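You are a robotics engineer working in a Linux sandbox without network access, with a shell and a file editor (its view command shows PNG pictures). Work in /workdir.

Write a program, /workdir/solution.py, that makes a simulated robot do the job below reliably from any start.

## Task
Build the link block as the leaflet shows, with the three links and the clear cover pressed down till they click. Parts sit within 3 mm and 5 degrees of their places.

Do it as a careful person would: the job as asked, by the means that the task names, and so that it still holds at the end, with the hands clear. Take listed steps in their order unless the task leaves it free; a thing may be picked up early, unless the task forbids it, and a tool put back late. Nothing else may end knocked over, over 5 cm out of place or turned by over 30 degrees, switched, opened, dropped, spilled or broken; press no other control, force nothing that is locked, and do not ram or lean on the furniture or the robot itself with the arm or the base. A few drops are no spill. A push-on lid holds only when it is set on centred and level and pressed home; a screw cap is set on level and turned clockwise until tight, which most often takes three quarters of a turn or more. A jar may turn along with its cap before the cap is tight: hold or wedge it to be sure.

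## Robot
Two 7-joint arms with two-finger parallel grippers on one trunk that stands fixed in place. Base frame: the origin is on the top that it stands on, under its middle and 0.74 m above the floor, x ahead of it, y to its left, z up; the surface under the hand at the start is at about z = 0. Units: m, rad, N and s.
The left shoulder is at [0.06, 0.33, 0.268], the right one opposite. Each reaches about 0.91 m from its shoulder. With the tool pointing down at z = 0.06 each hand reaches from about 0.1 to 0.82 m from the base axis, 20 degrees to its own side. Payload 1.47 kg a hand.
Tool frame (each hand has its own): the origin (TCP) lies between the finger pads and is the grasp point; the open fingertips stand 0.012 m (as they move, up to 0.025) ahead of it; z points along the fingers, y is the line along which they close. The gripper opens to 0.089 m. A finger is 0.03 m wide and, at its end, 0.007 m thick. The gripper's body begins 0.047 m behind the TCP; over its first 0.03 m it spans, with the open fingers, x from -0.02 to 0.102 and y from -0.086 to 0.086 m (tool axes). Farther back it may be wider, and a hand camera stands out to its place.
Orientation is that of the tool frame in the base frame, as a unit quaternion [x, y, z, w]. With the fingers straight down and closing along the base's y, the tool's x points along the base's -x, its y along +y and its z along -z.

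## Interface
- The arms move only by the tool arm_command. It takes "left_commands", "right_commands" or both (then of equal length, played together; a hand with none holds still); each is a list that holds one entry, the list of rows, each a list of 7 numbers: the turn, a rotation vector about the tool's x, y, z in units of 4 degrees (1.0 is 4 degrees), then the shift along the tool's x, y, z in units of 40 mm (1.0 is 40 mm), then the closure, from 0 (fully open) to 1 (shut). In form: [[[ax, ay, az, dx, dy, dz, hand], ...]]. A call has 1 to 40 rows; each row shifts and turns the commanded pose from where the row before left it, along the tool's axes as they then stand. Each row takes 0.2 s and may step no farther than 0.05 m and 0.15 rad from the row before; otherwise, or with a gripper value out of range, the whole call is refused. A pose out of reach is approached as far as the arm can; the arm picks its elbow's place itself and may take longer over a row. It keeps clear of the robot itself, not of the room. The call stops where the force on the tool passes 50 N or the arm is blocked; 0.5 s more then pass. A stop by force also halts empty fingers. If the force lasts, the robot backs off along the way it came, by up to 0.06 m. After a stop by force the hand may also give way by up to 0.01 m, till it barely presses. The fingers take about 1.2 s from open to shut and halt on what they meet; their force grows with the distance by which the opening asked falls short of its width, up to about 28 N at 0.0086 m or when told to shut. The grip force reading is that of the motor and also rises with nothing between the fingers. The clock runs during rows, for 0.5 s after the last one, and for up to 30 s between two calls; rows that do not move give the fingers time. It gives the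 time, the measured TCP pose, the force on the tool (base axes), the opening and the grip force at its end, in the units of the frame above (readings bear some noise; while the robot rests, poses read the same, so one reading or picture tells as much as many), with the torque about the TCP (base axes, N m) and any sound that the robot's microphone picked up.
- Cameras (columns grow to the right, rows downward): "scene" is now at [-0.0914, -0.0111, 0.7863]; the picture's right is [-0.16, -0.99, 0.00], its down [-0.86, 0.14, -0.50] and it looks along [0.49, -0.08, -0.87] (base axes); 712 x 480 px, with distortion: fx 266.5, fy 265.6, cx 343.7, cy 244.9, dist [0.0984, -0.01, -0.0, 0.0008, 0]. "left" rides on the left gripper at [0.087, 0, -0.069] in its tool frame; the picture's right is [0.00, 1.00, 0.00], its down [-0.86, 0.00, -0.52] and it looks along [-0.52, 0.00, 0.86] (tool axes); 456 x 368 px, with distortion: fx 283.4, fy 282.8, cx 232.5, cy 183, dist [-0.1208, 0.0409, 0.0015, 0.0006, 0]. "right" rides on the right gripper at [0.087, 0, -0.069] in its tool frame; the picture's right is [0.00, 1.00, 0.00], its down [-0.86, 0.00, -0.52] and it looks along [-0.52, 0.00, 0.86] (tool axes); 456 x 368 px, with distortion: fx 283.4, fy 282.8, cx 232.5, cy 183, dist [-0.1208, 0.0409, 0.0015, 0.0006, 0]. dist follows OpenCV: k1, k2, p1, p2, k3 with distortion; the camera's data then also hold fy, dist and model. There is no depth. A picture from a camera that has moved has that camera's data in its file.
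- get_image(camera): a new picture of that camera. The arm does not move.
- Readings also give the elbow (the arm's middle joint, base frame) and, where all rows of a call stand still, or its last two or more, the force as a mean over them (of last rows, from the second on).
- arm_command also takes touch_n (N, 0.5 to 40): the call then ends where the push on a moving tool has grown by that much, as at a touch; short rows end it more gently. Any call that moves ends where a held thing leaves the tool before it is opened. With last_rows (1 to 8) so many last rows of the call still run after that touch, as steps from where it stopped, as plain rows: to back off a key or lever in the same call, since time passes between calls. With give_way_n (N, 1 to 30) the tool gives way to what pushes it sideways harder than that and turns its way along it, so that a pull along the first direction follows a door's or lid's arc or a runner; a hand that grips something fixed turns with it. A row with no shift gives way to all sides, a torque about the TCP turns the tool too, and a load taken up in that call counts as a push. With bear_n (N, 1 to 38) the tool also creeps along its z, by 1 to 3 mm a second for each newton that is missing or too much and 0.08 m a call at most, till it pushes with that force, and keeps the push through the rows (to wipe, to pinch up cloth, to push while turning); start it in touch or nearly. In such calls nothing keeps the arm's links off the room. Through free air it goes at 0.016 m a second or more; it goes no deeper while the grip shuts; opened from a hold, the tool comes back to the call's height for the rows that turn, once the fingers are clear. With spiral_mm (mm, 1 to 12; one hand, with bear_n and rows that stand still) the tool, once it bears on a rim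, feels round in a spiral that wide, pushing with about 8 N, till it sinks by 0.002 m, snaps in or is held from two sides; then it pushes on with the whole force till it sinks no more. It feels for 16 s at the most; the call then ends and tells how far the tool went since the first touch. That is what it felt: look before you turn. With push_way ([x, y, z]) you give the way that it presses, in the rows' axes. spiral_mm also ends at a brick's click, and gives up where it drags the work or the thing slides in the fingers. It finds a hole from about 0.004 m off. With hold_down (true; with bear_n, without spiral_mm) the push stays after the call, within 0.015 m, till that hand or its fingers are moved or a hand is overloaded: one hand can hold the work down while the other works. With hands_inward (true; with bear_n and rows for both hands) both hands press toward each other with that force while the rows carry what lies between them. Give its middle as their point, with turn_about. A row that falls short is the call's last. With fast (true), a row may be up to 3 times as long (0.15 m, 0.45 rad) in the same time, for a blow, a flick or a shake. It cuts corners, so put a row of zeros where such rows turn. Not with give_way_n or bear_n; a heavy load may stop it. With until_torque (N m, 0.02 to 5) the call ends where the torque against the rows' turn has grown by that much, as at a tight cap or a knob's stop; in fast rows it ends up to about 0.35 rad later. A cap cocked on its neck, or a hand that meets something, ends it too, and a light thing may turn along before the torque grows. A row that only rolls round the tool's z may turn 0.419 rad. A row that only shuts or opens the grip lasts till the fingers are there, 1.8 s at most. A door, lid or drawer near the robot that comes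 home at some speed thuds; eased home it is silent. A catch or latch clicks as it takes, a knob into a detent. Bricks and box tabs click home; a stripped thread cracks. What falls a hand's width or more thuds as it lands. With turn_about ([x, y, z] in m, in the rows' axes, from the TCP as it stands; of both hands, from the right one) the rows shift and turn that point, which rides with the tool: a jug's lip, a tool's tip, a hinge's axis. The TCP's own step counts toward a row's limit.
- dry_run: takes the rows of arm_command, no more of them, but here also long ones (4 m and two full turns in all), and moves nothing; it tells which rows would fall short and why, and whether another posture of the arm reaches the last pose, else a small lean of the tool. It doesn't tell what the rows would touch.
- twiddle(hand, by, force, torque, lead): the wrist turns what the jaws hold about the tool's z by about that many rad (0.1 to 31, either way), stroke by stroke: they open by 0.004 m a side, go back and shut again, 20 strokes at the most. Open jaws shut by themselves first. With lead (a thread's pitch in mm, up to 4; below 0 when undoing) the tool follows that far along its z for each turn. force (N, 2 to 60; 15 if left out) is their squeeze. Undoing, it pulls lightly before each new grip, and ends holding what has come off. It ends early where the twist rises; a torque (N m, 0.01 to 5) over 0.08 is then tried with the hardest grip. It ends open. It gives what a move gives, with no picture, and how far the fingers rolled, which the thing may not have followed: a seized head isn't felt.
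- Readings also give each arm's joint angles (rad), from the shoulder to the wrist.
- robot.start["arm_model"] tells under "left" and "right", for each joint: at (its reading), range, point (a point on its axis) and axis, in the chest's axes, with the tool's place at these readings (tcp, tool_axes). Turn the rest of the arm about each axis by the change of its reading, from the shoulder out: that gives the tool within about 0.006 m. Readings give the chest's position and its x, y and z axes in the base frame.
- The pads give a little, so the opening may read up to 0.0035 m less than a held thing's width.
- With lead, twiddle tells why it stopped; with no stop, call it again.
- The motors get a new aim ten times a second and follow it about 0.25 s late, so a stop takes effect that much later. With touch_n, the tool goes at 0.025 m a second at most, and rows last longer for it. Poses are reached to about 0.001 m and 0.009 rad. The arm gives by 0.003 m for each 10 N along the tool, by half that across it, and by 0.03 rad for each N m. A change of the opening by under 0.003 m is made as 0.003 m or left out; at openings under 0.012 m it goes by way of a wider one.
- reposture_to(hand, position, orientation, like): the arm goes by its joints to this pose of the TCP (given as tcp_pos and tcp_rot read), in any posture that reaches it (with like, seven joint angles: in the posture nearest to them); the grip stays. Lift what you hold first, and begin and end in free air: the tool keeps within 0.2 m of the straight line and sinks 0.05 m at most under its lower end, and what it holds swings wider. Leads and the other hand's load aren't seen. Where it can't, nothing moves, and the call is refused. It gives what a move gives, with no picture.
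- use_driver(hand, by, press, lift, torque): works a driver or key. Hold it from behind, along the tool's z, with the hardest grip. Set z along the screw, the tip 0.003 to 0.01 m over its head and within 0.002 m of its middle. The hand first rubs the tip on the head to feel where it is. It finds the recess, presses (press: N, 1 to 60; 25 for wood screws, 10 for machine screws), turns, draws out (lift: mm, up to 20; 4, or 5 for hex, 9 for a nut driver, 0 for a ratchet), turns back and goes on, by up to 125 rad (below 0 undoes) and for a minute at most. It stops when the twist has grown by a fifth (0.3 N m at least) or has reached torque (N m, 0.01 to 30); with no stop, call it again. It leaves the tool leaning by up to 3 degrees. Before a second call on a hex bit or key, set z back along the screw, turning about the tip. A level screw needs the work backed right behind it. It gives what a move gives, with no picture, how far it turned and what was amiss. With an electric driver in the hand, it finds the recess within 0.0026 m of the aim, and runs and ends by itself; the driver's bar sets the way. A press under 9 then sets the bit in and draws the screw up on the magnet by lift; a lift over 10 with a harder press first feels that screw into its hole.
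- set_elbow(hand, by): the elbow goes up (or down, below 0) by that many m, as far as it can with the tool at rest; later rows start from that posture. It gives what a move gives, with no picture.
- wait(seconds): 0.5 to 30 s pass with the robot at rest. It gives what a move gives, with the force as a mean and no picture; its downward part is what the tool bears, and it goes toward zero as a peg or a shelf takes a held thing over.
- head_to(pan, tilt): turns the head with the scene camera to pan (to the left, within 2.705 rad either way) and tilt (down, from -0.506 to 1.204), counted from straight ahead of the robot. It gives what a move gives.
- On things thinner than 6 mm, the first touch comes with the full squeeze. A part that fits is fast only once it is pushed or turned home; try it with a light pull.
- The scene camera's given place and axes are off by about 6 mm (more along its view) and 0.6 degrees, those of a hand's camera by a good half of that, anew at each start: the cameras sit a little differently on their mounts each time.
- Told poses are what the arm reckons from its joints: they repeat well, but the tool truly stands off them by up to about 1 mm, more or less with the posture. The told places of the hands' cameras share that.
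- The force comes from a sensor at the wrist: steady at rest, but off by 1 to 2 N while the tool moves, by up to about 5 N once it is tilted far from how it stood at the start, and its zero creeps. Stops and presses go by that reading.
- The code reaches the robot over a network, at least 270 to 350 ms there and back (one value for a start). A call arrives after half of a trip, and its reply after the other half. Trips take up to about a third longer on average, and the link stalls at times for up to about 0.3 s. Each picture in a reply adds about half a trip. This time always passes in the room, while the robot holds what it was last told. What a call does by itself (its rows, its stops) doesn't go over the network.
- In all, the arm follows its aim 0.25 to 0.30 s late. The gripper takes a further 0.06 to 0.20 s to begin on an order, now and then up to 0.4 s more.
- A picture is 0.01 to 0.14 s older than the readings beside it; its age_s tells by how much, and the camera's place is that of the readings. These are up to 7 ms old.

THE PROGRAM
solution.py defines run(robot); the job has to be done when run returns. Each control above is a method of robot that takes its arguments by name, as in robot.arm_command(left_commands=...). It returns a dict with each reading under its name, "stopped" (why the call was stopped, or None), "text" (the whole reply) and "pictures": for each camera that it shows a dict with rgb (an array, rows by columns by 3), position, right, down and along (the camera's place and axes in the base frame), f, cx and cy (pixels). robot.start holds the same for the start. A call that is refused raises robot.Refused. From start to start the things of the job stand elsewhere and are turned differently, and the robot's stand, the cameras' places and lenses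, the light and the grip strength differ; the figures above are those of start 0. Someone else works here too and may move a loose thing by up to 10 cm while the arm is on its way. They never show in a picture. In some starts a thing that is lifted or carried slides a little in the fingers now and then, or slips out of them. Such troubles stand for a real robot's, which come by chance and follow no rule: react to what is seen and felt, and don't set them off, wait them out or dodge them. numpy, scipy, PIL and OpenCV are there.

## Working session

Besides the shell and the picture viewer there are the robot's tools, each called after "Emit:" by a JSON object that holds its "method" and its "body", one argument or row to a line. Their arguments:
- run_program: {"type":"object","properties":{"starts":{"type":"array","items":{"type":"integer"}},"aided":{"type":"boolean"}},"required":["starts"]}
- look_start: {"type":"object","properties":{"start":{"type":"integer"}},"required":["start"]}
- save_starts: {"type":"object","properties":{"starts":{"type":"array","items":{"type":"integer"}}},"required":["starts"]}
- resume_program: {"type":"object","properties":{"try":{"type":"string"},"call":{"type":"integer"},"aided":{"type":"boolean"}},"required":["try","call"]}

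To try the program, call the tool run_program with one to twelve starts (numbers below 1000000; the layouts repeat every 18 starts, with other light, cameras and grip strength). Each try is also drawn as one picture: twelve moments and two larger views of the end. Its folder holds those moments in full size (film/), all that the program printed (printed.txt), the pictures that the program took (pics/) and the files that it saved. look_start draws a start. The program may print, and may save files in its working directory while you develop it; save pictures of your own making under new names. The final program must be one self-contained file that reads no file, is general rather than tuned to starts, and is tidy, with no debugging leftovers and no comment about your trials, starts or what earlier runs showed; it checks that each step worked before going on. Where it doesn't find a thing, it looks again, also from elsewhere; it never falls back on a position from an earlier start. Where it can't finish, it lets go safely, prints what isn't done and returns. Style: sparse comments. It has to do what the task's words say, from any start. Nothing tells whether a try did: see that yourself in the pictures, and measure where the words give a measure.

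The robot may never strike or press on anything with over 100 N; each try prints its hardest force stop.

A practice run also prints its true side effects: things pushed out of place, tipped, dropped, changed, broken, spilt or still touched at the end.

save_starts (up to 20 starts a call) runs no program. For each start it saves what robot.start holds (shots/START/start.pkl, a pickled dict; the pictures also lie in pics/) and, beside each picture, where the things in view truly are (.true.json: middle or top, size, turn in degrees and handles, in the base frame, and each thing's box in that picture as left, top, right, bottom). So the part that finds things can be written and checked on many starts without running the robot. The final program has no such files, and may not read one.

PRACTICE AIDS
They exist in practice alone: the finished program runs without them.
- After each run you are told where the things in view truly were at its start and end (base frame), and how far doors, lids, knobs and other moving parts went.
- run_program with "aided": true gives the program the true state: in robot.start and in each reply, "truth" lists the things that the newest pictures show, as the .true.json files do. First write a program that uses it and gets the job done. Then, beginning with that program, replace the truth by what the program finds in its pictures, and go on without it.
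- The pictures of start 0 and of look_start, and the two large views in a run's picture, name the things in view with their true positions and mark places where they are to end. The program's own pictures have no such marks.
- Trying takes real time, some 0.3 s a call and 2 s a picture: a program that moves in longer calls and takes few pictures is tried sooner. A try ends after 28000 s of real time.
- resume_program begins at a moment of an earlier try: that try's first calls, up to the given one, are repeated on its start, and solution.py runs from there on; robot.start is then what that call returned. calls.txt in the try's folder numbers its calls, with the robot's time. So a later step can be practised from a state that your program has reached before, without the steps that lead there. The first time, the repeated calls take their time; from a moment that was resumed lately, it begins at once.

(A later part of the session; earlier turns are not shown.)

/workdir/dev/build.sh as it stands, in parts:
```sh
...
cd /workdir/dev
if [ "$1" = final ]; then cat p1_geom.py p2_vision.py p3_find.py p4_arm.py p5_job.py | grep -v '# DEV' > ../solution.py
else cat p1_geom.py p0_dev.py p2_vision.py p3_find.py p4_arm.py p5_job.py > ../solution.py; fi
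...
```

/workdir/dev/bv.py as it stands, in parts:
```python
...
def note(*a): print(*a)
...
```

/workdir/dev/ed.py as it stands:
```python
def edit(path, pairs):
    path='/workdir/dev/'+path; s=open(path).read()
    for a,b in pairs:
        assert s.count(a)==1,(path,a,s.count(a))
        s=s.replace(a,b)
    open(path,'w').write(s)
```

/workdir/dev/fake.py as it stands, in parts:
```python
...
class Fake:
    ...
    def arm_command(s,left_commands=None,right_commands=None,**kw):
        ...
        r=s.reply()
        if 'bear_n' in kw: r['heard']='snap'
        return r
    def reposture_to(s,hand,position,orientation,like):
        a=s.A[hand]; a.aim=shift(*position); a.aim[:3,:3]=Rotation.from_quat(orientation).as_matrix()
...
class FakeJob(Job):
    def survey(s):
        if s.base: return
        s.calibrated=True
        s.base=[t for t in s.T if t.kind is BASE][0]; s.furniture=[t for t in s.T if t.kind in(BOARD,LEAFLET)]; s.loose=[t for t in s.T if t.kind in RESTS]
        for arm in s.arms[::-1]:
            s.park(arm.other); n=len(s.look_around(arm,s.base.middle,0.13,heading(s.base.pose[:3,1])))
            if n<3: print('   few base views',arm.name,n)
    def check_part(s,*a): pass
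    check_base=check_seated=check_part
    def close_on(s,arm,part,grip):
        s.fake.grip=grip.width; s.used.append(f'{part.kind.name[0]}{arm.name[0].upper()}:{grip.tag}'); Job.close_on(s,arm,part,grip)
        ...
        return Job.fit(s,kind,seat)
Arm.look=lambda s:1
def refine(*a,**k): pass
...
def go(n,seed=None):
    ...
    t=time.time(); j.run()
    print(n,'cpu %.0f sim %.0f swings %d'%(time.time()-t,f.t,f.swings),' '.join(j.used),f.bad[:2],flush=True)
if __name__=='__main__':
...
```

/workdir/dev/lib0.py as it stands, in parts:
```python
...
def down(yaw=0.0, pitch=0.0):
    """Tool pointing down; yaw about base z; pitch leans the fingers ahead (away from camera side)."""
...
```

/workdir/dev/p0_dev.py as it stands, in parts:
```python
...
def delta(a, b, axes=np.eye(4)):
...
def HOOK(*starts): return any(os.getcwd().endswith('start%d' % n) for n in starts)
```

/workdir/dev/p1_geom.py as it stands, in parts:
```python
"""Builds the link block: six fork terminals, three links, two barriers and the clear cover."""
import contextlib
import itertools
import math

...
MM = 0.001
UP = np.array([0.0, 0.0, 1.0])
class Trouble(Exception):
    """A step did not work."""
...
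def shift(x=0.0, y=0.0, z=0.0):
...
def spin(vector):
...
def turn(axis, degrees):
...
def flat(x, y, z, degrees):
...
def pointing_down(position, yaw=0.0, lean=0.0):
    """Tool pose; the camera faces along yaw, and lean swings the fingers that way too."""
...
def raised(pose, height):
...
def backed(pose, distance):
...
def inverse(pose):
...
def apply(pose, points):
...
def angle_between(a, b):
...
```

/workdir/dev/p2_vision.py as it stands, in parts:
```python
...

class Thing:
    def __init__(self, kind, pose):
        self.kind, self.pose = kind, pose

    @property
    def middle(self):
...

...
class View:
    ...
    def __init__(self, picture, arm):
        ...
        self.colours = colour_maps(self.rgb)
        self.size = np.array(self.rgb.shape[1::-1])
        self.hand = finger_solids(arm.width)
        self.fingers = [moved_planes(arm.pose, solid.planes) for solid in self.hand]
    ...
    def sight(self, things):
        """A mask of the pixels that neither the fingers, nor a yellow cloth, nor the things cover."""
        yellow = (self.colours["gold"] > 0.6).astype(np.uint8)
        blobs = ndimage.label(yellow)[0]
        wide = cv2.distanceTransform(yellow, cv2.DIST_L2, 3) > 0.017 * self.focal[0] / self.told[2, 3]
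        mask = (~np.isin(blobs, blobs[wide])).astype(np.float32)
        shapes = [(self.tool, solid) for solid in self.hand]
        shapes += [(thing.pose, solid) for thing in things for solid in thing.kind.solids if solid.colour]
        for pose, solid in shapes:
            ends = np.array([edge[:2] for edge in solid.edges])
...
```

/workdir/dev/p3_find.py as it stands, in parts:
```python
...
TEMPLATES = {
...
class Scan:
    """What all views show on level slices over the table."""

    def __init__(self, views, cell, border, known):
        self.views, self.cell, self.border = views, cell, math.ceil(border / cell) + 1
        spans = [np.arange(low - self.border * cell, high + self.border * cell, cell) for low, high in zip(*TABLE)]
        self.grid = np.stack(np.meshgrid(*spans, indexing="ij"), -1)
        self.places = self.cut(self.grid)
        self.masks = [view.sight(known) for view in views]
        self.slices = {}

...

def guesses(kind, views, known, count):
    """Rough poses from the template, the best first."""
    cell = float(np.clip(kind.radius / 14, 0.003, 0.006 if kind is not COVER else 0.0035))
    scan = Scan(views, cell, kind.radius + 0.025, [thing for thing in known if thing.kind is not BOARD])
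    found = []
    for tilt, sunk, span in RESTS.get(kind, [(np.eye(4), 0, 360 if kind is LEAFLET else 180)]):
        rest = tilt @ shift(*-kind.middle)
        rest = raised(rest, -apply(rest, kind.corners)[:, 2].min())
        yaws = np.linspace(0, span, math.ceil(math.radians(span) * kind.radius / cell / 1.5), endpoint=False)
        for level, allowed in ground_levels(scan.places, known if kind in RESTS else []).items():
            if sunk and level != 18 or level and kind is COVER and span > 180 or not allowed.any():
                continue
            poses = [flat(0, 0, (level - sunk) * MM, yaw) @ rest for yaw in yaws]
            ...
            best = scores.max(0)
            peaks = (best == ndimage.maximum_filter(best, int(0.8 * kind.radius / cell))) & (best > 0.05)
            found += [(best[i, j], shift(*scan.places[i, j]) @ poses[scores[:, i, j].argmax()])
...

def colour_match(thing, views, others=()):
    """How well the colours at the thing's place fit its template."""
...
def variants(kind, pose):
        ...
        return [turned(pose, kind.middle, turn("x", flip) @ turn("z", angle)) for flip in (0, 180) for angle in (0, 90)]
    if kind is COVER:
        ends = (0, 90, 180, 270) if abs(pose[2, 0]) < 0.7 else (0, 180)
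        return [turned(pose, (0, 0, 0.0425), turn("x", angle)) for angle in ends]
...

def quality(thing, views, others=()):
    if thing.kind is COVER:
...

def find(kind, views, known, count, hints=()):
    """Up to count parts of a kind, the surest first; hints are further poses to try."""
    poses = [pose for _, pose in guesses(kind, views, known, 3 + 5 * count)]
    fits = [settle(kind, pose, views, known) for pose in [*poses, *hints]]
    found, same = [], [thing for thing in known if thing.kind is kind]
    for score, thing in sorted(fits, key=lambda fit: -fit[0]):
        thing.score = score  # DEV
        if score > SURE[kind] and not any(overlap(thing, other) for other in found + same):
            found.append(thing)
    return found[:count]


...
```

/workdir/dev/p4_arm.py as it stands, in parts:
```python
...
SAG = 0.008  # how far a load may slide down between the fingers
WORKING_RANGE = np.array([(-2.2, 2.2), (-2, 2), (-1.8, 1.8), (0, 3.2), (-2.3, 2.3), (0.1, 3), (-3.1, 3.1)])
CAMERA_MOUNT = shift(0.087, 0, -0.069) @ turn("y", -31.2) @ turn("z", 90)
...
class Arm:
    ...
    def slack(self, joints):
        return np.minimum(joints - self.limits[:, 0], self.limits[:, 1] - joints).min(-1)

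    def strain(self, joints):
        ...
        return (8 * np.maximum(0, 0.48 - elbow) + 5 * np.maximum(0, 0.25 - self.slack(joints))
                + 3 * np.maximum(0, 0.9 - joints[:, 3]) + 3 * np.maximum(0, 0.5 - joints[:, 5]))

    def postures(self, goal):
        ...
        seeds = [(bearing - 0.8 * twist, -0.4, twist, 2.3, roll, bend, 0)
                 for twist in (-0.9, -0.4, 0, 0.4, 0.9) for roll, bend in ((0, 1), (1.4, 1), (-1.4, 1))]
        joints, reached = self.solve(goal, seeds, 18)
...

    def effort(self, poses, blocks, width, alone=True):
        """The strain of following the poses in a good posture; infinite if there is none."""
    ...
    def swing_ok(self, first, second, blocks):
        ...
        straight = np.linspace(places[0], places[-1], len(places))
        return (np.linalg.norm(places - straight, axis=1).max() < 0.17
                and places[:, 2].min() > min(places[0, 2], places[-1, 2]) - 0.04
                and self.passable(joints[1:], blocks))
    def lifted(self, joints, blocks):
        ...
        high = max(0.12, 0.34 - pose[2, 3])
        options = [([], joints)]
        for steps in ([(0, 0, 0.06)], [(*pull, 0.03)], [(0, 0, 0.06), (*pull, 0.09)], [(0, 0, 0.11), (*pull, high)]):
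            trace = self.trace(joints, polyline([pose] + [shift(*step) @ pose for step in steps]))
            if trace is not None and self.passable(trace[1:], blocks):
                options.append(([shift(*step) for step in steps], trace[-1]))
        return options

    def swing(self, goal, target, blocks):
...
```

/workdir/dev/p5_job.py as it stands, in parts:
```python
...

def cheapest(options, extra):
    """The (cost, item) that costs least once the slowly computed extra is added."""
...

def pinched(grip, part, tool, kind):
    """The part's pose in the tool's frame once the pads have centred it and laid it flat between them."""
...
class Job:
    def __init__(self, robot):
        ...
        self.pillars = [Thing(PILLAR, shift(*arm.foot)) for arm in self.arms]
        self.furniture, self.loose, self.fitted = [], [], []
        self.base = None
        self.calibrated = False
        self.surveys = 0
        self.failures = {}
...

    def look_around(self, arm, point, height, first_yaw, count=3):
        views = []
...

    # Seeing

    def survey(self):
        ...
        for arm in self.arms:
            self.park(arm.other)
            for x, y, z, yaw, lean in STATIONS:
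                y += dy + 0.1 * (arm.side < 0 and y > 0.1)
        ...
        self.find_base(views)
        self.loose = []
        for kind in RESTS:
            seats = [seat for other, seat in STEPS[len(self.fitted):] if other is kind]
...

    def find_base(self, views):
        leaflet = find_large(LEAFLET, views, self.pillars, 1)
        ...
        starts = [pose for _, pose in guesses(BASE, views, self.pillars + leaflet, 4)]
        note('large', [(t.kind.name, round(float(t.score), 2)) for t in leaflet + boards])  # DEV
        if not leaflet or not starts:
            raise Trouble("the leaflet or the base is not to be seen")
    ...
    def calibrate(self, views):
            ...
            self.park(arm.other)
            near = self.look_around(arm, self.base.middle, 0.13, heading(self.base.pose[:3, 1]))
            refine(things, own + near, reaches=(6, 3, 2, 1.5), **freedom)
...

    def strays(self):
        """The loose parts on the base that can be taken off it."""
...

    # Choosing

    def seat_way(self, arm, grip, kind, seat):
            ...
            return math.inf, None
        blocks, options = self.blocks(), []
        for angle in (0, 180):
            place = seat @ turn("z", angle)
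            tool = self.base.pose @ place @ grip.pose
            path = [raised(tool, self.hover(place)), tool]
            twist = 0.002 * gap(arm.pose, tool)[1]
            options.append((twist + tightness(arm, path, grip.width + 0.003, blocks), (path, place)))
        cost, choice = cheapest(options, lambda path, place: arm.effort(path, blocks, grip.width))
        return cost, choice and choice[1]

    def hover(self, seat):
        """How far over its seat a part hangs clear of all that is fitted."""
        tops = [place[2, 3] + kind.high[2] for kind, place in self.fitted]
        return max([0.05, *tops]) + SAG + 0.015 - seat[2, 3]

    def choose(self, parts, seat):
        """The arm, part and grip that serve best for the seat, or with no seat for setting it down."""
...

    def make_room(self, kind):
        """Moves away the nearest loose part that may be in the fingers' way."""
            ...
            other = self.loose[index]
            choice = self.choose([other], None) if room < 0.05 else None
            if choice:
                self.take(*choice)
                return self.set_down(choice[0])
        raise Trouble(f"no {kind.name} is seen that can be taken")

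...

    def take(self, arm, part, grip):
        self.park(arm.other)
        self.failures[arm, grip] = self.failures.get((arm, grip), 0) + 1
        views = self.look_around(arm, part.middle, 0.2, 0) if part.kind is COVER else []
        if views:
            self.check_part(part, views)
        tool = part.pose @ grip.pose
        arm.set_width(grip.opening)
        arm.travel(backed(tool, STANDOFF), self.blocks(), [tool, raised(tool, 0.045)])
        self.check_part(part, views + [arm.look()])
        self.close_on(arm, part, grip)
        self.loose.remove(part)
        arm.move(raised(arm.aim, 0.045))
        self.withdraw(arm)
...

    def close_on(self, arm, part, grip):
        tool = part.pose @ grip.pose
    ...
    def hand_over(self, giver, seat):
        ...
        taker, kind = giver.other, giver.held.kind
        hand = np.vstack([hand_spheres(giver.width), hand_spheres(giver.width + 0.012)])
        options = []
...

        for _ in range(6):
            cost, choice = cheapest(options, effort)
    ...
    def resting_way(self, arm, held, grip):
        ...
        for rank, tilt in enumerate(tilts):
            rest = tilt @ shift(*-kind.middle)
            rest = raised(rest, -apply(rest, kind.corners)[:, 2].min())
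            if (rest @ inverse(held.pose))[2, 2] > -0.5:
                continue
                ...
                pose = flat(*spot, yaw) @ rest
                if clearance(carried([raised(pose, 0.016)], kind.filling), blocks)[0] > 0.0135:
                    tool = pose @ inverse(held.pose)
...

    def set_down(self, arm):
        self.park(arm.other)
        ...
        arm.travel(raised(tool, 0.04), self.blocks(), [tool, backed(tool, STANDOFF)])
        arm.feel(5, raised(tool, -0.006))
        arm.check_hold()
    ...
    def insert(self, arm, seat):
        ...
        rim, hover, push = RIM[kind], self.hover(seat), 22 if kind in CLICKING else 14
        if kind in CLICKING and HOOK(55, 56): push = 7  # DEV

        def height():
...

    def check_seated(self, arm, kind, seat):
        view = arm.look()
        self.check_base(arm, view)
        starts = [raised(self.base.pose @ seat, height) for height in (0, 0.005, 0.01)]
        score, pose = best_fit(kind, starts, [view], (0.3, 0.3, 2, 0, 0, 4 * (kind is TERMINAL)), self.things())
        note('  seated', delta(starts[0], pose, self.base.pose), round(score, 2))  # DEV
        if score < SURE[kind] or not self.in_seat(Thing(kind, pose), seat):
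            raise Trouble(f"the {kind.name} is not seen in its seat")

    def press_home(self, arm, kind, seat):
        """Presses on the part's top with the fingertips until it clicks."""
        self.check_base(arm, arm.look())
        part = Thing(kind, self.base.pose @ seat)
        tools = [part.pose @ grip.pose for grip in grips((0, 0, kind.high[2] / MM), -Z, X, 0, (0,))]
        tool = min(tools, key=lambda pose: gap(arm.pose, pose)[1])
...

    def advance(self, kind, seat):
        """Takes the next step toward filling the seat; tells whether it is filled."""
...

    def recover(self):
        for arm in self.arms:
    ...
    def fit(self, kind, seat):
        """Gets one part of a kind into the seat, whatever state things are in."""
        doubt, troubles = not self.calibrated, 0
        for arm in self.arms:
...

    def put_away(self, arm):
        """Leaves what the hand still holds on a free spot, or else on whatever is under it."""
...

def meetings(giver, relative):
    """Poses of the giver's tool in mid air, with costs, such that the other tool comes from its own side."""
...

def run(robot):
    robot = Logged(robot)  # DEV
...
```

```bash
cd /workdir; cat > /tmp/e.py <<'E'
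exec(open('/workdir/dev/ed.py').read())
edit('p1_geom.py',[("import contextlib\n","import contextlib\nimport functools\n")])
edit('p2_vision.py',[
("""class Thing:
    def __init__(self, kind, pose):
        self.kind, self.pose = kind, pose
""","""class Thing:
    def __init__(self, kind, pose, doubtful=True):
        self.kind, self.pose, self.doubtful = kind, pose, doubtful
        self.views = {}
"""),
("""        self.size = np.array(self.rgb.shape[1::-1])
""","""        yellow = (self.colours["gold"] > 0.6).astype(np.uint8)
        blobs = ndimage.label(yellow)[0]
        wide = cv2.distanceTransform(yellow, cv2.DIST_L2, 3) > 0.017 * self.focal[0] / self.told[2, 3]
        self.cloth = np.isin(blobs, blobs[wide])
        self.colours["gold"][ndimage.binary_dilation(self.cloth, iterations=2)] = 0
        self.size = np.array(self.rgb.shape[1::-1])
"""),
("""        yellow = (self.colours["gold"] > 0.6).astype(np.uint8)
        blobs = ndimage.label(yellow)[0]
        wide = cv2.distanceTransform(yellow, cv2.DIST_L2, 3) > 0.017 * self.focal[0] / self.told[2, 3]
        mask = (~np.isin(blobs, blobs[wide])).astype(np.float32)
""","""        mask = (~self.cloth).astype(np.float32)
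"""),
])
edit('p3_find.py',[
('''    """What all views show on level slices over the table."""

    def __init__(self, views, cell, border, known):
        self.views, self.cell, self.border = views, cell, math.ceil(border / cell) + 1
        spans = [np.arange(low - self.border * cell, high + self.border * cell, cell) for low, high in zip(*TABLE)]
        self.grid = np.stack(np.meshgrid(*spans, indexing="ij"), -1)
        self.places = self.cut(self.grid)
        self.masks = [view.sight(known) for view in views]
''','''    """What all views show on level slices over an area, fine enough for one kind of thing."""

    def __init__(self, kind, views, known, area):
        self.cell = cell = float(np.clip(kind.radius / 14, 0.003, 0.006 if kind is not COVER else 0.0035))
        self.views, self.border = views, math.ceil((kind.radius + 0.025) / cell) + 1
        spans = [np.arange(low - self.border * cell, high + self.border * cell, cell) for low, high in zip(*area)]
        self.grid = np.stack(np.meshgrid(*spans, indexing="ij"), -1)
        self.places = self.cut(self.grid)
        self.masks = [view.sight([thing for thing in known if thing.kind is not BOARD]) for view in views]
'''),
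('''def guesses(kind, views, known, count):
    """Rough poses from the template, the best first."""
    cell = float(np.clip(kind.radius / 14, 0.003, 0.006 if kind is not COVER else 0.0035))
    scan = Scan(views, cell, kind.radius + 0.025, [thing for thing in known if thing.kind is not BOARD])
    found = []
    for tilt, sunk, span in RESTS.get(kind, [(np.eye(4), 0, 360 if kind is LEAFLET else 180)]):
        rest = tilt @ shift(*-kind.middle)
        rest = raised(rest, -apply(rest, kind.corners)[:, 2].min())
        yaws = np.linspace(0, span, math.ceil(math.radians(span) * kind.radius / cell / 1.5), endpoint=False)
''','''def resting(kind, tilt):
    """The pose in which a thing so tilted stands on the table at the origin."""
    pose = tilt @ shift(*-kind.middle)
    return raised(pose, -apply(pose, kind.corners)[:, 2].min())


def guesses(kind, views, known, count, area=TABLE):
    """Rough poses from the template, the best first."""
    scan, found = Scan(kind, views, known, area), []
    for tilt, sunk, span in RESTS.get(kind, [(np.eye(4), 0, 360 if kind is LEAFLET else 180)]):
        rest = resting(kind, tilt)
        yaws = np.linspace(0, span, math.ceil(math.radians(span) * kind.radius / scan.cell / 1.5), endpoint=False)
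'''),
("int(0.8 * kind.radius / cell))","int(0.8 * kind.radius / scan.cell))"),
('''def colour_match(''','''def tumbled(kind, views, known, count, area):
    """Rough poses in any attitude, also on top of other things, the best first."""
    scan, found = Scan(kind, views, known, area), []
    for attitude in Rotation.random(500, random_state=0).as_rotvec():
        poses = [raised(resting(kind, spin(attitude)), height) for height in np.arange(0, 0.09, 0.006)]
        scores = np.array([scan.score(TEMPLATES[kind], pose) for pose in poses])
        level, i, j = np.unravel_index(scores.argmax(), scores.shape)
        found.append((scores.max(), shift(*scan.places[i, j]) @ poses[level]))
    return sorted(found, key=lambda entry: -entry[0])[:count]


def colour_match('''),
('''    if kind is COVER:
        ends =''','''    if kind is BARRIER and pose[2, 2] < -0.1:
        return [turned(pose, kind.middle, turn("x", 180))]
    if kind is COVER:
        ends ='''),
('''def find(kind, views, known, count, hints=()):
    """Up to count parts of a kind, the surest first; hints are further poses to try."""
    poses = [pose for _, pose in guesses(kind, views, known, 3 + 5 * count)]
    fits = [settle(kind, pose, views, known) for pose in [*poses, *hints]]
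    found, same = [], [thing for thing in known if thing.kind is kind]
    for score, thing in sorted(fits, key=lambda fit: -fit[0]):
        thing.score = score  # DEV
        if score > SURE[kind] and not any(overlap(thing, other) for other in found + same):
            found.append(thing)
    return found[:count]
''','''def apart(things, known):
    """Those of the things that overlap neither an earlier one nor a known one of their kind."""
    kept = []
    for thing in things:
        if not any(other.kind is thing.kind and overlap(thing, other) for other in [*kept, *known]):
            kept.append(thing)
    return kept


def find(kind, views, known, count, hints=()):
    """The parts of a kind that show clearly, the surest first, and the places that may hold further ones."""
    rough = [Thing(kind, pose) for _, pose in guesses(kind, views, known, 3 + 5 * count)]
    fits = [settle(kind, pose, views, known) for pose in [*(thing.pose for thing in rough), *hints]]
    for score, thing in fits: thing.score = score  # DEV
    clear = apart([thing for score, thing in sorted(fits, key=lambda fit: -fit[0]) if score > SURE[kind]], known)
    return clear, apart(rough, [*clear, *known])


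def identify(part, views, known):
    """The score and the pose of what close views show at the part's place, however it lies."""
    kind, area = part.kind, (part.middle[:2] - 0.035, part.middle[:2] + 0.035)
    starts = [part.pose] + [pose for _, pose in guesses(kind, views, known, 5, area)]
    fits = [settle(kind, pose, views, known) for pose in starts]
    fits = [(score, thing.pose) for score, thing in fits]
    if kind is not COVER:
        for _, rough in tumbled(kind, views, known, 8, area):
            score, pose = best_fit(kind, variants(kind, rough), views, (5, 5, 5, 12, 12, 12), known)
            fits.append((score - 0.1, pose))
    return max((fit for fit in fits if apart([Thing(kind, fit[1])], known)), key=lambda fit: fit[0], default=(0, None))
'''),
('''    found = []
    for score, pose in guesses(kind, views, known, 3 * count):
        thing = Thing(kind, pose)
        thing.score = score  # DEV
        if score > SURE[kind] and not any(overlap(thing, other) for other in found):
            found.append(thing)
    return found[:count]
''','''    rough = guesses(kind, views, known, 3 * count)
    return apart([Thing(kind, pose) for score, pose in rough if score > SURE[kind]], [])[:count]
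'''),
])
edit('p4_arm.py',[
("(-2.3, 2.3), (0.1, 3), (-3.1, 3.1)])","(-2.3, 2.3), (-0.9, 3), (-3.1, 3.1)])"),
("""        return np.minimum(joints - self.limits[:, 0], self.limits[:, 1] - joints).min(-1)
""",'''        """How far postures are within the working range; the wrist bends backward only while it is hardly rolled."""
        wrist = np.maximum(joints[..., 5] - 0.1, 1.0 - abs(joints[..., 4]))
        return np.minimum(wrist, np.minimum(joints - self.limits[:, 0], self.limits[:, 1] - joints).min(-1))
'''),
("3 * np.maximum(0, 0.5 - joints[:, 5]))","1.5 * np.maximum(0, 0.45 - joints[:, 5]))"),
("((0, 1), (1.4, 1), (-1.4, 1))","((0, 1), (1.4, 1), (-1.4, 1), (0, -0.4))"),
("def effort(self, poses, blocks, width, alone=True):","def effort(self, poses, blocks, width, alone=True):"),
("""        return (np.linalg.norm(places - straight, axis=1).max() < 0.17
""","""        return (joints[:, 5].min() > 0.35 and np.linalg.norm(places - straight, axis=1).max() < 0.17
"""),
("""        options = [([], joints)]
        for steps in ([(0, 0, 0.06)], [(*pull, 0.03)], [(0, 0, 0.06), (*pull, 0.09)], [(0, 0, 0.11), (*pull, high)]):
            trace = self.trace(joints, polyline([pose] + [shift(*step) @ pose for step in steps]))
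            if trace is not None and self.passable(trace[1:], blocks):
                options.append(([shift(*step) for step in steps], trace[-1]))
        return options
""","""        level = spin(unit(np.cross(UP, pose[:3, 2])) * math.acos(min(1, -pose[2, 2])))
        upright = shift(*pose[:3, 3]) @ level @ shift(*-pose[:3, 3])
        options = [([], joints)]
        for steps in ([shift(z=0.06)], [shift(*pull, 0.03)], [shift(z=0.06), shift(*pull, 0.09)],
                      [shift(z=0.11), shift(*pull, high)], [shift(z=0.06), shift(*pull, 0.12) @ upright]):
            trace = self.trace(joints, polyline([pose] + [step @ pose for step in steps]))
            if trace is not None and self.passable(trace[1:], blocks):
                options.append((steps, trace[-1]))
        return options
"""),
])
s=open('/workdir/dev/p5_job.py').read()
def swap(a,b,new):
    global s
    i=s.index(a); j=s.index(b,i); s=s[:i]+new+s[j:]
def rep(a,b):
    global s
    assert s.count(a)==1,(a,s.count(a)); s=s.replace(a,b)
rep('''def pinched(''','''@functools.cache
def partners(kind, grip):
    """The grips from the top with which the other hand can take over a part so held."""
    hand = np.vstack([carried([grip.pose], hand_spheres(grip.width + room))[0] for room in (0, 0.012)])
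    return [other for other in GRIPS[kind] if kind is not COVER and other.from_top and other.cost < 1
            and sphere_gap(carried([other.pose, backed(other.pose, 0.03)], hand_spheres(other.opening)), hand).min() > 0.004]


def meetings(giver, relative, place):
    """Poses of the giver's tool at the place, with costs, such that the other tool comes from its own side."""
    along = unit(Z - relative[:3, 2])
    up = -(Z + relative[:3, 2])
    up = unit(up if np.linalg.norm(up) > 0.1 else np.cross(Y, along))
    frame = np.eye(4)
    frame[:3, :3] = np.array([along, np.cross(up, along), up]).T
    return [(abs(yaw) / 60 + abs(roll) / 90, flat(*place, yaw - 90 * giver.side) @ turn("x", roll) @ inverse(frame))
            for yaw in (0, -30, 30, -60, 60) for roll in (0, -30, 30, -60, 60, -90, 90)]


def pinched(''')
swap('def meetings(giver, relative):','def run(robot)','')
rep("""        self.furniture, self.loose, self.fitted = [], [], []
        self.base = None
        self.calibrated = False
""","""        self.furniture, self.loose, self.fitted, self.mirages = [], [], [], []
        self.base = None
        self.calibrated, self.stale = False, True
""")
swap('    def look_around(','    # Seeing','''    def look_around(self, arm, point, height, first_yaw=0.0):
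        """Up to three pictures from over the point, with the camera on different sides."""
        self.park(arm.other)
        views = []
        way = 90 if math.cos(math.radians(first_yaw + 90)) > 0 else -90
        outward = shift(*0.06 * unit(point[:2] - arm.foot))
        for index in range(4):
            pose = pointing_down((*point[:2], height), first_yaw + way * index) @ shift(-0.01 if index % 2 else 0.02)
            poses = pose, raised(pose, 0.05), outward @ pose, shift(-0.05, 0, 0.03) @ pose
            if len(views) < 3 and self.visit(arm, poses):
                views.append(arm.look())
        return views

''')
swap('''        self.loose = []
        for kind in RESTS:''','    def find_base','''        settled = [part.middle for part in self.loose if not part.doubtful]
        self.loose = []
        wanted, seat = STEPS[len(self.fitted)]
        for kind in RESTS:
            if self.missing(kind) > 0:
                known = [thing for thing in self.things() if thing.kind is not COVER]
                clear, faint = find(kind, views, known, self.missing(kind), [self.base.pose @ seat] * (kind is wanted))
                self.loose += sorted(clear, key=self.letdowns)[:self.missing(kind)]
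                if kind is wanted:
                    hunches = sorted(faint, key=self.letdowns)[:2]
        for part in self.loose:
            moved = not any(np.linalg.norm(part.middle - middle) < 0.006 for middle in settled)
            part.doubtful = part.kind is COVER or bool(settled) and moved
        note('survey', [(t.kind.name[0] + '?' * t.doubtful, round(t.score, 2), (t.middle * 1000).round().tolist(), round(angle_between(t.pose[:3, 2], UP))) for t in self.loose])  # DEV
        while self.missing(wanted) > 0 and hunches:
            self.loose.append(hunches.pop(0))
            self.examine(self.nearest(self.loose[-1]), self.loose[-1])
        self.stale = False

    def missing(self, kind):
        """How many parts of the kind are neither fitted, nor held, nor known to lie about."""
        known = self.loose + [arm.held for arm in self.arms if arm.held]
        return sum(other is kind for other, _ in STEPS[len(self.fitted):]) - sum(part.kind is kind for part in known)

    def letdowns(self, part):
        return sum(np.linalg.norm(part.middle - middle) < 0.03 for middle in self.mirages)

    def nearest(self, part):
        return min(self.arms, key=lambda arm: np.linalg.norm(part.middle[:2] - arm.foot))

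    def examine(self, arm, part):
        """Finds from close by how the part lies; forgets it if it is not there."""
        height = part.middle[2] + 0.14
        views = part.views[arm] = self.look_around(arm, part.middle, height)
        if len(views) < 3:
            views = views + self.look_around(arm.other, part.middle, height)
        score, pose = identify(part, views, self.things(part)) if len(views) > 1 else (SURE[part.kind], part.pose)
        note('  examined', part.kind.name, len(views), round(score, 2), pose is not None and (delta(part.pose, pose), (apply(pose, part.kind.middle) * 1000).round().tolist(), pose[2, :3].round(2).tolist()))  # DEV
        if score < SURE[part.kind]:
            self.loose.remove(part)
            self.mirages.append(part.middle)
            self.stale = True
        else:
            part.pose = pose

''')
rep("        note('large', [(t.kind.name, round(float(t.score), 2)) for t in leaflet + boards])  # DEV\n","")
rep("""            self.park(arm.other)
            near = self.look_around(""","""            near = self.look_around(""")
swap('    def strays(','    # Choosing','''    def on_base(self, point):
        return (abs(apply(inverse(self.base.pose), point)[:2]) < BASE.high[:2]).all()

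''')
swap('    def choose(','    def make_room','''    def onward_cost(self, arm, grip, kind, seat):
        """What it takes to get a part so gripped toward the seat; with no seat, to set it down."""
        if seat is not None and grip.from_top:
            return min(4.0, self.seat_way(arm, grip, kind, seat)[0])
        if seat is not None and partners(kind, grip):
            return 0.0
        return 1.0 + self.resting_way(arm, Thing(kind, inverse(grip.pose)), grip)[0]

    def choose(self, parts, seat):
        """The cost and the (arm, part, grip) that serve best for the seat."""
        options = []
        for part in parts:
            blocks = self.blocks(part)
            for arm, grip in itertools.product(self.arms, GRIPS[part.kind]):
                tool = part.pose @ grip.pose
                cost = (grip.cost + tightness(arm, [backed(tool, STANDOFF), tool], grip.opening, blocks)
                        + 2 * self.failures.get((arm, grip), 0) + 8 * max(0.0, -arm.side * tool[1, 3] - 0.03)
                        + 0.5 * np.linalg.norm(tool[:2, 3] - arm.foot))
                options.append((cost, (arm, part, grip)))
        onward_cost = functools.cache(lambda arm, grip, kind: self.onward_cost(arm, grip, kind, seat))

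        def extra(arm, part, grip):
            tool = part.pose @ grip.pose
            cost = arm.effort([backed(tool, STANDOFF), tool, raised(tool, 0.045)], self.blocks(part), grip.opening)
            return cost if cost == math.inf else cost + onward_cost(arm, grip, part.kind)

        return cheapest(options, extra)

    def drag_way(self, part, seat):
        """The arm and the tool's path that draw the part, with the fingertips on it, to where it can be taken."""
        blocks, start = self.blocks(part), part.pose
        core = apply(start, (0, 0, 0.027) if part.kind is LINK else part.kind.middle)
        faces = part.block[part.block[:, 2] > 0.05]
        top = core + UP * (-(faces[:, :3] @ core + faces[:, 3]) / faces[:, 2]).min()
        tools = [(abs(lean) / 25, pointing_down(top, yaw, lean) @ shift(-0.015 * np.sign(lean), 0, -fingertip(0)))
                 for yaw in range(0, 360, 45) for lean in (0, -20, 20, -35, 35)]
        options = []
        for distance, bearing in itertools.product((0.04, 0.07, 0.11), range(0, 360, 30)):
            way = distance * turn("z", bearing)[:3, 0]
            course = [raised(shift(*way * t) @ start, 0.004) for t in np.linspace(0, 1, 12)]
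            rooms = clearance(carried(course, part.kind.filling), blocks, -1.0)
            if rooms.min() > max(-0.008, min(0.0, rooms[0]) - MM) and on_table(core + way):
                part.pose = shift(*way) @ start
                cost = self.choose([part], seat)[0] + 15 * distance
                part.pose = start
                options += [(cost + extra, (arm, [raised(tool, 0.03), tool, shift(*way) @ tool]))
                            for extra, tool in tools for arm in self.arms]
        return cheapest(options, lambda arm, path: path_cost(arm, path, 0.0, blocks))[1]

''')
rep("""            choice = self.choose([other], None) if room < 0.05 else None
""","""            choice = self.choose([other], None)[1] if room < 0.05 else None
""")
rep("""            if choice:
                self.take(*choice)
                return self.set_down(choice[0])
""","""            if choice:
                return self.take(*choice)
""")
swap('    def take(','        self.close_on(arm, part, grip)','''    def take(self, arm, part, grip):
        """Picks the part up, or first looks at it closely if it is in doubt."""
        if part.doubtful and arm not in part.views:
            return self.examine(arm, part)
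        note('take', part.kind.name, arm.name, grip.tag, (part.middle * 1000).round())  # DEV
        self.park(arm.other)
        self.failures[arm, grip] = self.failures.get((arm, grip), 0) + 1
        tool = part.pose @ grip.pose
        arm.set_width(grip.opening)
        arm.travel(backed(tool, STANDOFF), self.blocks(), [tool, raised(tool, 0.045)])
        part.doubtful = True
        self.check_part(part, part.views.get(arm, []) + [arm.look()])
''')
rep('''    def close_on(''','''    def drag(self, arm, path):
        above, tool, end = path
        note('drag', arm.name, tool[:3, 3] * 1000, end[:3, 3] * 1000, tool[:3, 2].round(2).tolist())  # DEV
        self.park(arm.other)
        arm.set_width(0.0)
        arm.travel(above, self.blocks(), [tool, end])
        self.stale = True
        if arm.feel(4, raised(tool, -0.005)):
            arm.send(line(arm.aim, end @ inverse(tool) @ arm.aim, 0.004), bear_n=4, push_way=(-arm.aim[2, :3]).tolist())
        arm.move(raised(arm.pose, 0.04))

    def close_on(''')
rep('''def cheapest(''','''def on_table(point):
    return 0.1 < point[0] < 0.55 and abs(point[1]) < 0.55


def cheapest(''')
rep('''@functools.cache
def partners''','''def path_cost(arm, poses, width, blocks):
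    cost = tightness(arm, poses, width, blocks)
    return cost if cost == math.inf else cost + arm.effort(poses, blocks, width)


@functools.cache
def partners''')
swap('''        hand = np.vstack([hand_spheres(giver.width)''','''        for _ in range(6):''','''        blocks, options = self.blocks(), []
        for grip in partners(kind, giver.grip):
            cost = grip.cost + self.seat_way(taker, grip, kind, seat)[0]
            for x, y, z in itertools.product((0.36, 0.3), (-0.15, 0, 0.15), (0.14, 0.2, 0.3)):
                place = 8 * (0.36 - x) + 2 * abs(y) + 6 * z + self.on_base((x, y, z))
                options += [(cost + place + extra, (grip, meeting))
                            for extra, meeting in meetings(giver, giver.held.pose @ grip.pose, (x, y, z))]

        def effort(grip, meeting):
            tool = meeting @ giver.held.pose @ grip.pose
            hands = (giver, meeting, giver.width), (taker, tool, grip.opening)
            if min(clearance(carried([pose], hand_spheres(width)), blocks)[0] for _, pose, width in hands) < 0.03:
                return math.inf
            return sum(arm.effort([pose, backed(pose, STANDOFF)], blocks, width, False) for arm, pose, width in hands)

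''')
swap('''            rest = tilt @ shift(*-kind.middle)
''','''            if (rest @''','''            rest = resting(kind, tilt)
''')
swap('''                if clearance(carried([raised(pose, 0.016)]''','''            if choice:
                return cost + 3''','''                room = clearance(carried([raised(pose, 0.016)], kind.filling), blocks, -1.0)[0]
                if room > 0.0135:
                    tool = pose @ inverse(held.pose)
                    cost = (3 * abs(spot[1] - 0.6 * arm.foot[1]) + 3 * abs(spot[0] - 0.32)
                            + (not spot[2] if kind is COVER else 30 * max(0.0, 0.05 - room)))
                    options.append((cost, ([raised(tool, 0.04), tool, backed(tool, STANDOFF)],)))
            cost, choice = cheapest(options, lambda path: path_cost(arm, path, grip.opening, blocks))
''')
swap('    def set_down(',"        arm.feel(5, raised(tool, -0.006))",'''    def check_swing(self, arm):
        """Measures how far the cover has swung about its knob between the fingers."""
        knob = apply(arm.held.pose, KNOB.middle)
        starts = [turned(arm.pose, knob, turn("y", angle)) @ arm.held.pose for angle in range(-48, 49, 4)]
        score, pose = best_fit(COVER, starts, [arm.look()], (1, 1, 1, 1.5, 1.5, 1.5), (), support)
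        note('  swing', delta(arm.pose @ arm.held.pose, pose, arm.pose), round(score, 2))  # DEV
        if score > 0.4:
            arm.held.pose = inverse(arm.pose) @ pose

    def set_down(self, arm):
        self.park(arm.other)
        swings = arm.held.kind is COVER and arm.grip.width > 0.02
        for _ in range(1 + swings):
            if swings:
                self.check_swing(arm)
            tool = self.resting_way(arm, arm.held, arm.grip)[1]
            if tool is None:
                raise Trouble(f"there is no free spot for the {arm.held.kind.name}")
            note('set down', arm.name, tool[:3, 3] * 1000, tool[:3, 2].round(2).tolist())  # DEV
            arm.travel(raised(tool, 0.04), self.blocks(), [tool, backed(tool, STANDOFF)])
            arm.check_hold()
        self.failures[arm, arm.grip] = self.failures.get((arm, arm.grip), 0) + 0.5
''')
swap('    def check_seated(','    def press_home','''    def check_seated(self, arm, kind, seat):
        """Tells whether the part shows in its seat; if not, it counts as loose and gets a closer look."""
        view = arm.look()
        self.check_base(arm, view)
        starts = [raised(self.base.pose @ seat, height) for height in (0, 0.005, 0.01)]
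        score, pose = best_fit(kind, starts, [view], (0.3, 0.3, 2, 0, 0, 4 * (kind is TERMINAL)), self.things())
        note('  seated', delta(starts[0], pose, self.base.pose), round(score, 2))  # DEV
        if score > SURE[kind] and self.in_seat(Thing(kind, pose), seat):
            return True
        self.loose.append(Thing(kind, starts[0]))
        self.examine(arm, self.loose[-1])
        return False

''')
swap('    def advance(','    def recover','''    def fetch(self, kind, seat):
        """Takes the next step toward holding a part of the kind; any that lies on the base comes first."""
        wanted = [part for part in self.loose if part.kind is kind]
        for parts in ([part for part in self.loose if self.on_base(part.middle)], wanted):
            goal = seat if all(part.kind is kind for part in parts) else None
            choice = self.choose(parts, goal)[1]
            if choice:
                return self.take(*choice)
            for part in parts:
                if not part.views:
                    return self.examine(self.nearest(part), part)
                way = self.drag_way(part, goal)
                if way:
                    return self.drag(*way)
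        return self.make_room(kind)

    def advance(self, kind, seat):
        """Takes the next step toward filling the seat; tells whether it is filled."""
        arm = self.holder()
        if not arm:
            for part in self.loose:
                if part.kind is kind and kind not in CLICKING and self.in_seat(part, seat):
                    self.loose.remove(part)
                    return True
            self.fetch(kind, seat)
            return False
        wanted = arm.held.kind is kind and arm.misses < 2
        place = self.seat_way(arm, arm.grip, kind, seat)[1] if wanted else None
        if place is None:
            if not (wanted and self.hand_over(arm, seat)):
                self.set_down(arm)
            return False
        if not self.insert(arm, place):
            return False
        if kind not in CLICKING:
            return self.check_seated(arm, kind, seat)
        if not self.clicked():
            self.press_home(arm, kind, seat)
        return True

''')
swap('        doubt, troubles = not','    def put_away','''        troubles = 0
        for arm in self.arms:
            arm.heard = ""
        for _ in range(50):
            try:
                if self.stale:
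                    self.survey()
                if self.advance(kind, seat):
                    return True
            except Trouble as trouble:
                print(f"{kind.name}: {trouble}")
                note('TROUBLE', trouble)  # DEV
                self.recover()
                if kind in CLICKING and self.clicked() and not self.holder():
                    return True
                troubles += 1
                self.stale |= troubles % 3 == 0 or not isinstance(trouble, NoWay)
                if troubles > 9:
                    break
        return False

''')
rep("        if kind in CLICKING and HOOK(55, 56): push = 7  # DEV\n","")
rep("        wanted, seat = STEPS[len(self.fitted)]\n","        (wanted, seat), hunches = STEPS[len(self.fitted)], []\n")
open('/workdir/dev/p5_job.py','w').write(s)
edit('fake.py',[
("        if s.base: return\n","        s.stale=False\n        if s.base: return\n"),
("    check_base=check_seated=check_part\n","""    check_base=check_swing=check_part
    def check_seated(s,*a): return True
    def drag(s,arm,path):
        p=min(s.loose,key=lambda t:np.linalg.norm(t.middle[:2]-path[1][:2,3])); s.used.append('drag'); s.fake.grip=0; s.fake.touch=True
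        Job.drag(s,arm,path); s.fake.touch=False; p.pose=path[2]@inverse(path[1])@p.pose
"""),
("s.loose=[t for t in s.T if t.kind in RESTS]\n","s.loose=[t for t in s.T if t.kind in RESTS]\n        for t in s.loose: t.doubtful=t.kind is COVER\n"),
("def quality(","def identify(part,*a): return 2,part.pose\ndef quality("),
("        if 'bear_n' in kw: r['heard']='snap'\n","        if 'bear_n' in kw: r['heard']='snap'\n        if 'touch_n' in kw and getattr(s,'touch',0): r['stopped']='touch'\n"),
("' '.join(j.used),f.bad[:2]","'OK' if len(j.fitted)==12 else 'FAILED',' '.join(u for u in j.used if not re.match(r'[tlb].:T',u))[:150],f.bad[:2]"),
("Arm.look=lambda s:1","import builtins\ndef print(*a,**k):\n    if 'file' in k or not str(a[0]).startswith(('The link','Not fitted')): builtins.print(*a,**k)\nArm.look=lambda s:1"),
])
E
python /tmp/e.py && sh dev/build.sh && sh dev/t2.sh dev/fake.py 2>&1 | cut -c1-200 | uniq -c | tail -40
```

```text
1811 ../solution.py
      1 0 cpu 9 sim 431 swings 11 OK tL:S14+ lL:S62+ lR:S44+/15 cR:T27-/55 cR:T27+ []
      1 2 cpu 28 sim 427 swings 4 OK lL:S62- drag cL:T27+/-45 cL:T27+ []
      1 4 cpu 10 sim 418 swings 8 OK lL:S62- lL:S62+ cR:T27-/45 cR:T27+ []
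      1 6 cpu 11 sim 429 swings 8 OK lR:S62- cR:T27+/-45 cR:T27+ []
      1 8 cpu 8 sim 427 swings 7 OK lL:S62+ lL:S62+ cR:T27+/-45 cR:T27+ []
      1 10 cpu 15 sim 433 swings 6 OK lL:S44- cR:B2+/35 cR:T27-/55 cR:T27+ []
      1 12 cpu 6 sim 341 swings 2 OK cR:T27- []
      1 14 cpu 14 sim 473 swings 8 OK lL:S62+/-30 lL:S44-/15 cR:B2+/45 cR:T27-/45 cR:T27+ []
      1 16 cpu 11 sim 445 swings 10 OK lR:S62+/15 lR:S62+/-15 cR:T27+/-45 cR:T27+ []
      1 1 cpu 8 sim 422 swings 7 OK lL:S62+ lL:S44+ cR:T27-/45 cR:T27+ []
      1 3 cpu 13 sim 436 swings 10 OK lL:S62+/-30 cR:B2-/-35 cR:T27+/-45 cR:T27+ []
      1 5 cpu 10 sim 394 swings 10 OK lL:S62- cR:T27-/55 cR:T27+ []
      1 7 cpu 10 sim 451 swings 6 OK lL:S62+ lL:S62+/15 cL:T27+/-45 cL:T27+ []
      1 9 cpu 10 sim 416 swings 9 OK lL:B3-/-15 cR:T27-/45 cL:T27+ []
      1 11 cpu 14 sim 409 swings 9 OK lL:S62- cR:T27+/-45 cR:T27- []
      1 13 cpu 15 sim 452 swings 9 OK lL:S44+ cR:B2-/-35 cR:T27+/-55 cR:T27- []
      1 15 cpu 8 sim 420 swings 7 OK lL:S62- lL:S44- cR:T27+/-45 cR:T27- []
      1 17 cpu 16 sim 419 swings 5 OK lL:S62+ cR:B2-/-35 cR:T27+/-55 cR:T27+ []
```

```bash
cd /workdir && ls dev runs && wc -l dev/p*.py
```

```text
dev:
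__pycache__
build.sh
bv.py
collect.py
ed.py
exp2.py
exp3.py
fake.py
fake_l.py
fixL0.npy
fixR0.npy
fixes.pkl
kin0.py
lay.py
layouts.pkl
lib0.py
m1.py
m2.py
meas.py
mont.py
off.py
p0_dev.py
p1_geom.py
p2_vision.py
p3_find.py
p4_arm.py
p5_job.py
rp.py
t2.sh
t_a.py
t_b.py
t_c.py
t_d.py
t_e.py
t_f.py
t_find.py
t_g.py
t_h.py
t_i.py
t_j.py
t_k.py
vw.py
x.py

runs:
002_start1
003_start0
004_start0
005_start0
006_start5
007_start18
007_start21
008_start12
009_start12
010_start12
011_start12
012_start12
013_start19
013_start20
013_start22
013_start24
013_start25
013_start27
013_start28
013_start29
013_start33
013_start34
014_start36
014_start39
014_start41
014_start48
015_start55
015_start56
015_start58
015_start60
015_start61
015_start63
015_start64
015_start65
015_start67
015_start68
016_start0
   38 dev/p0_dev.py
  130 dev/p1_geom.py
  271 dev/p2_vision.py
  268 dev/p3_find.py
  383 dev/p4_arm.py
  721 dev/p5_job.py
 1811 total
```

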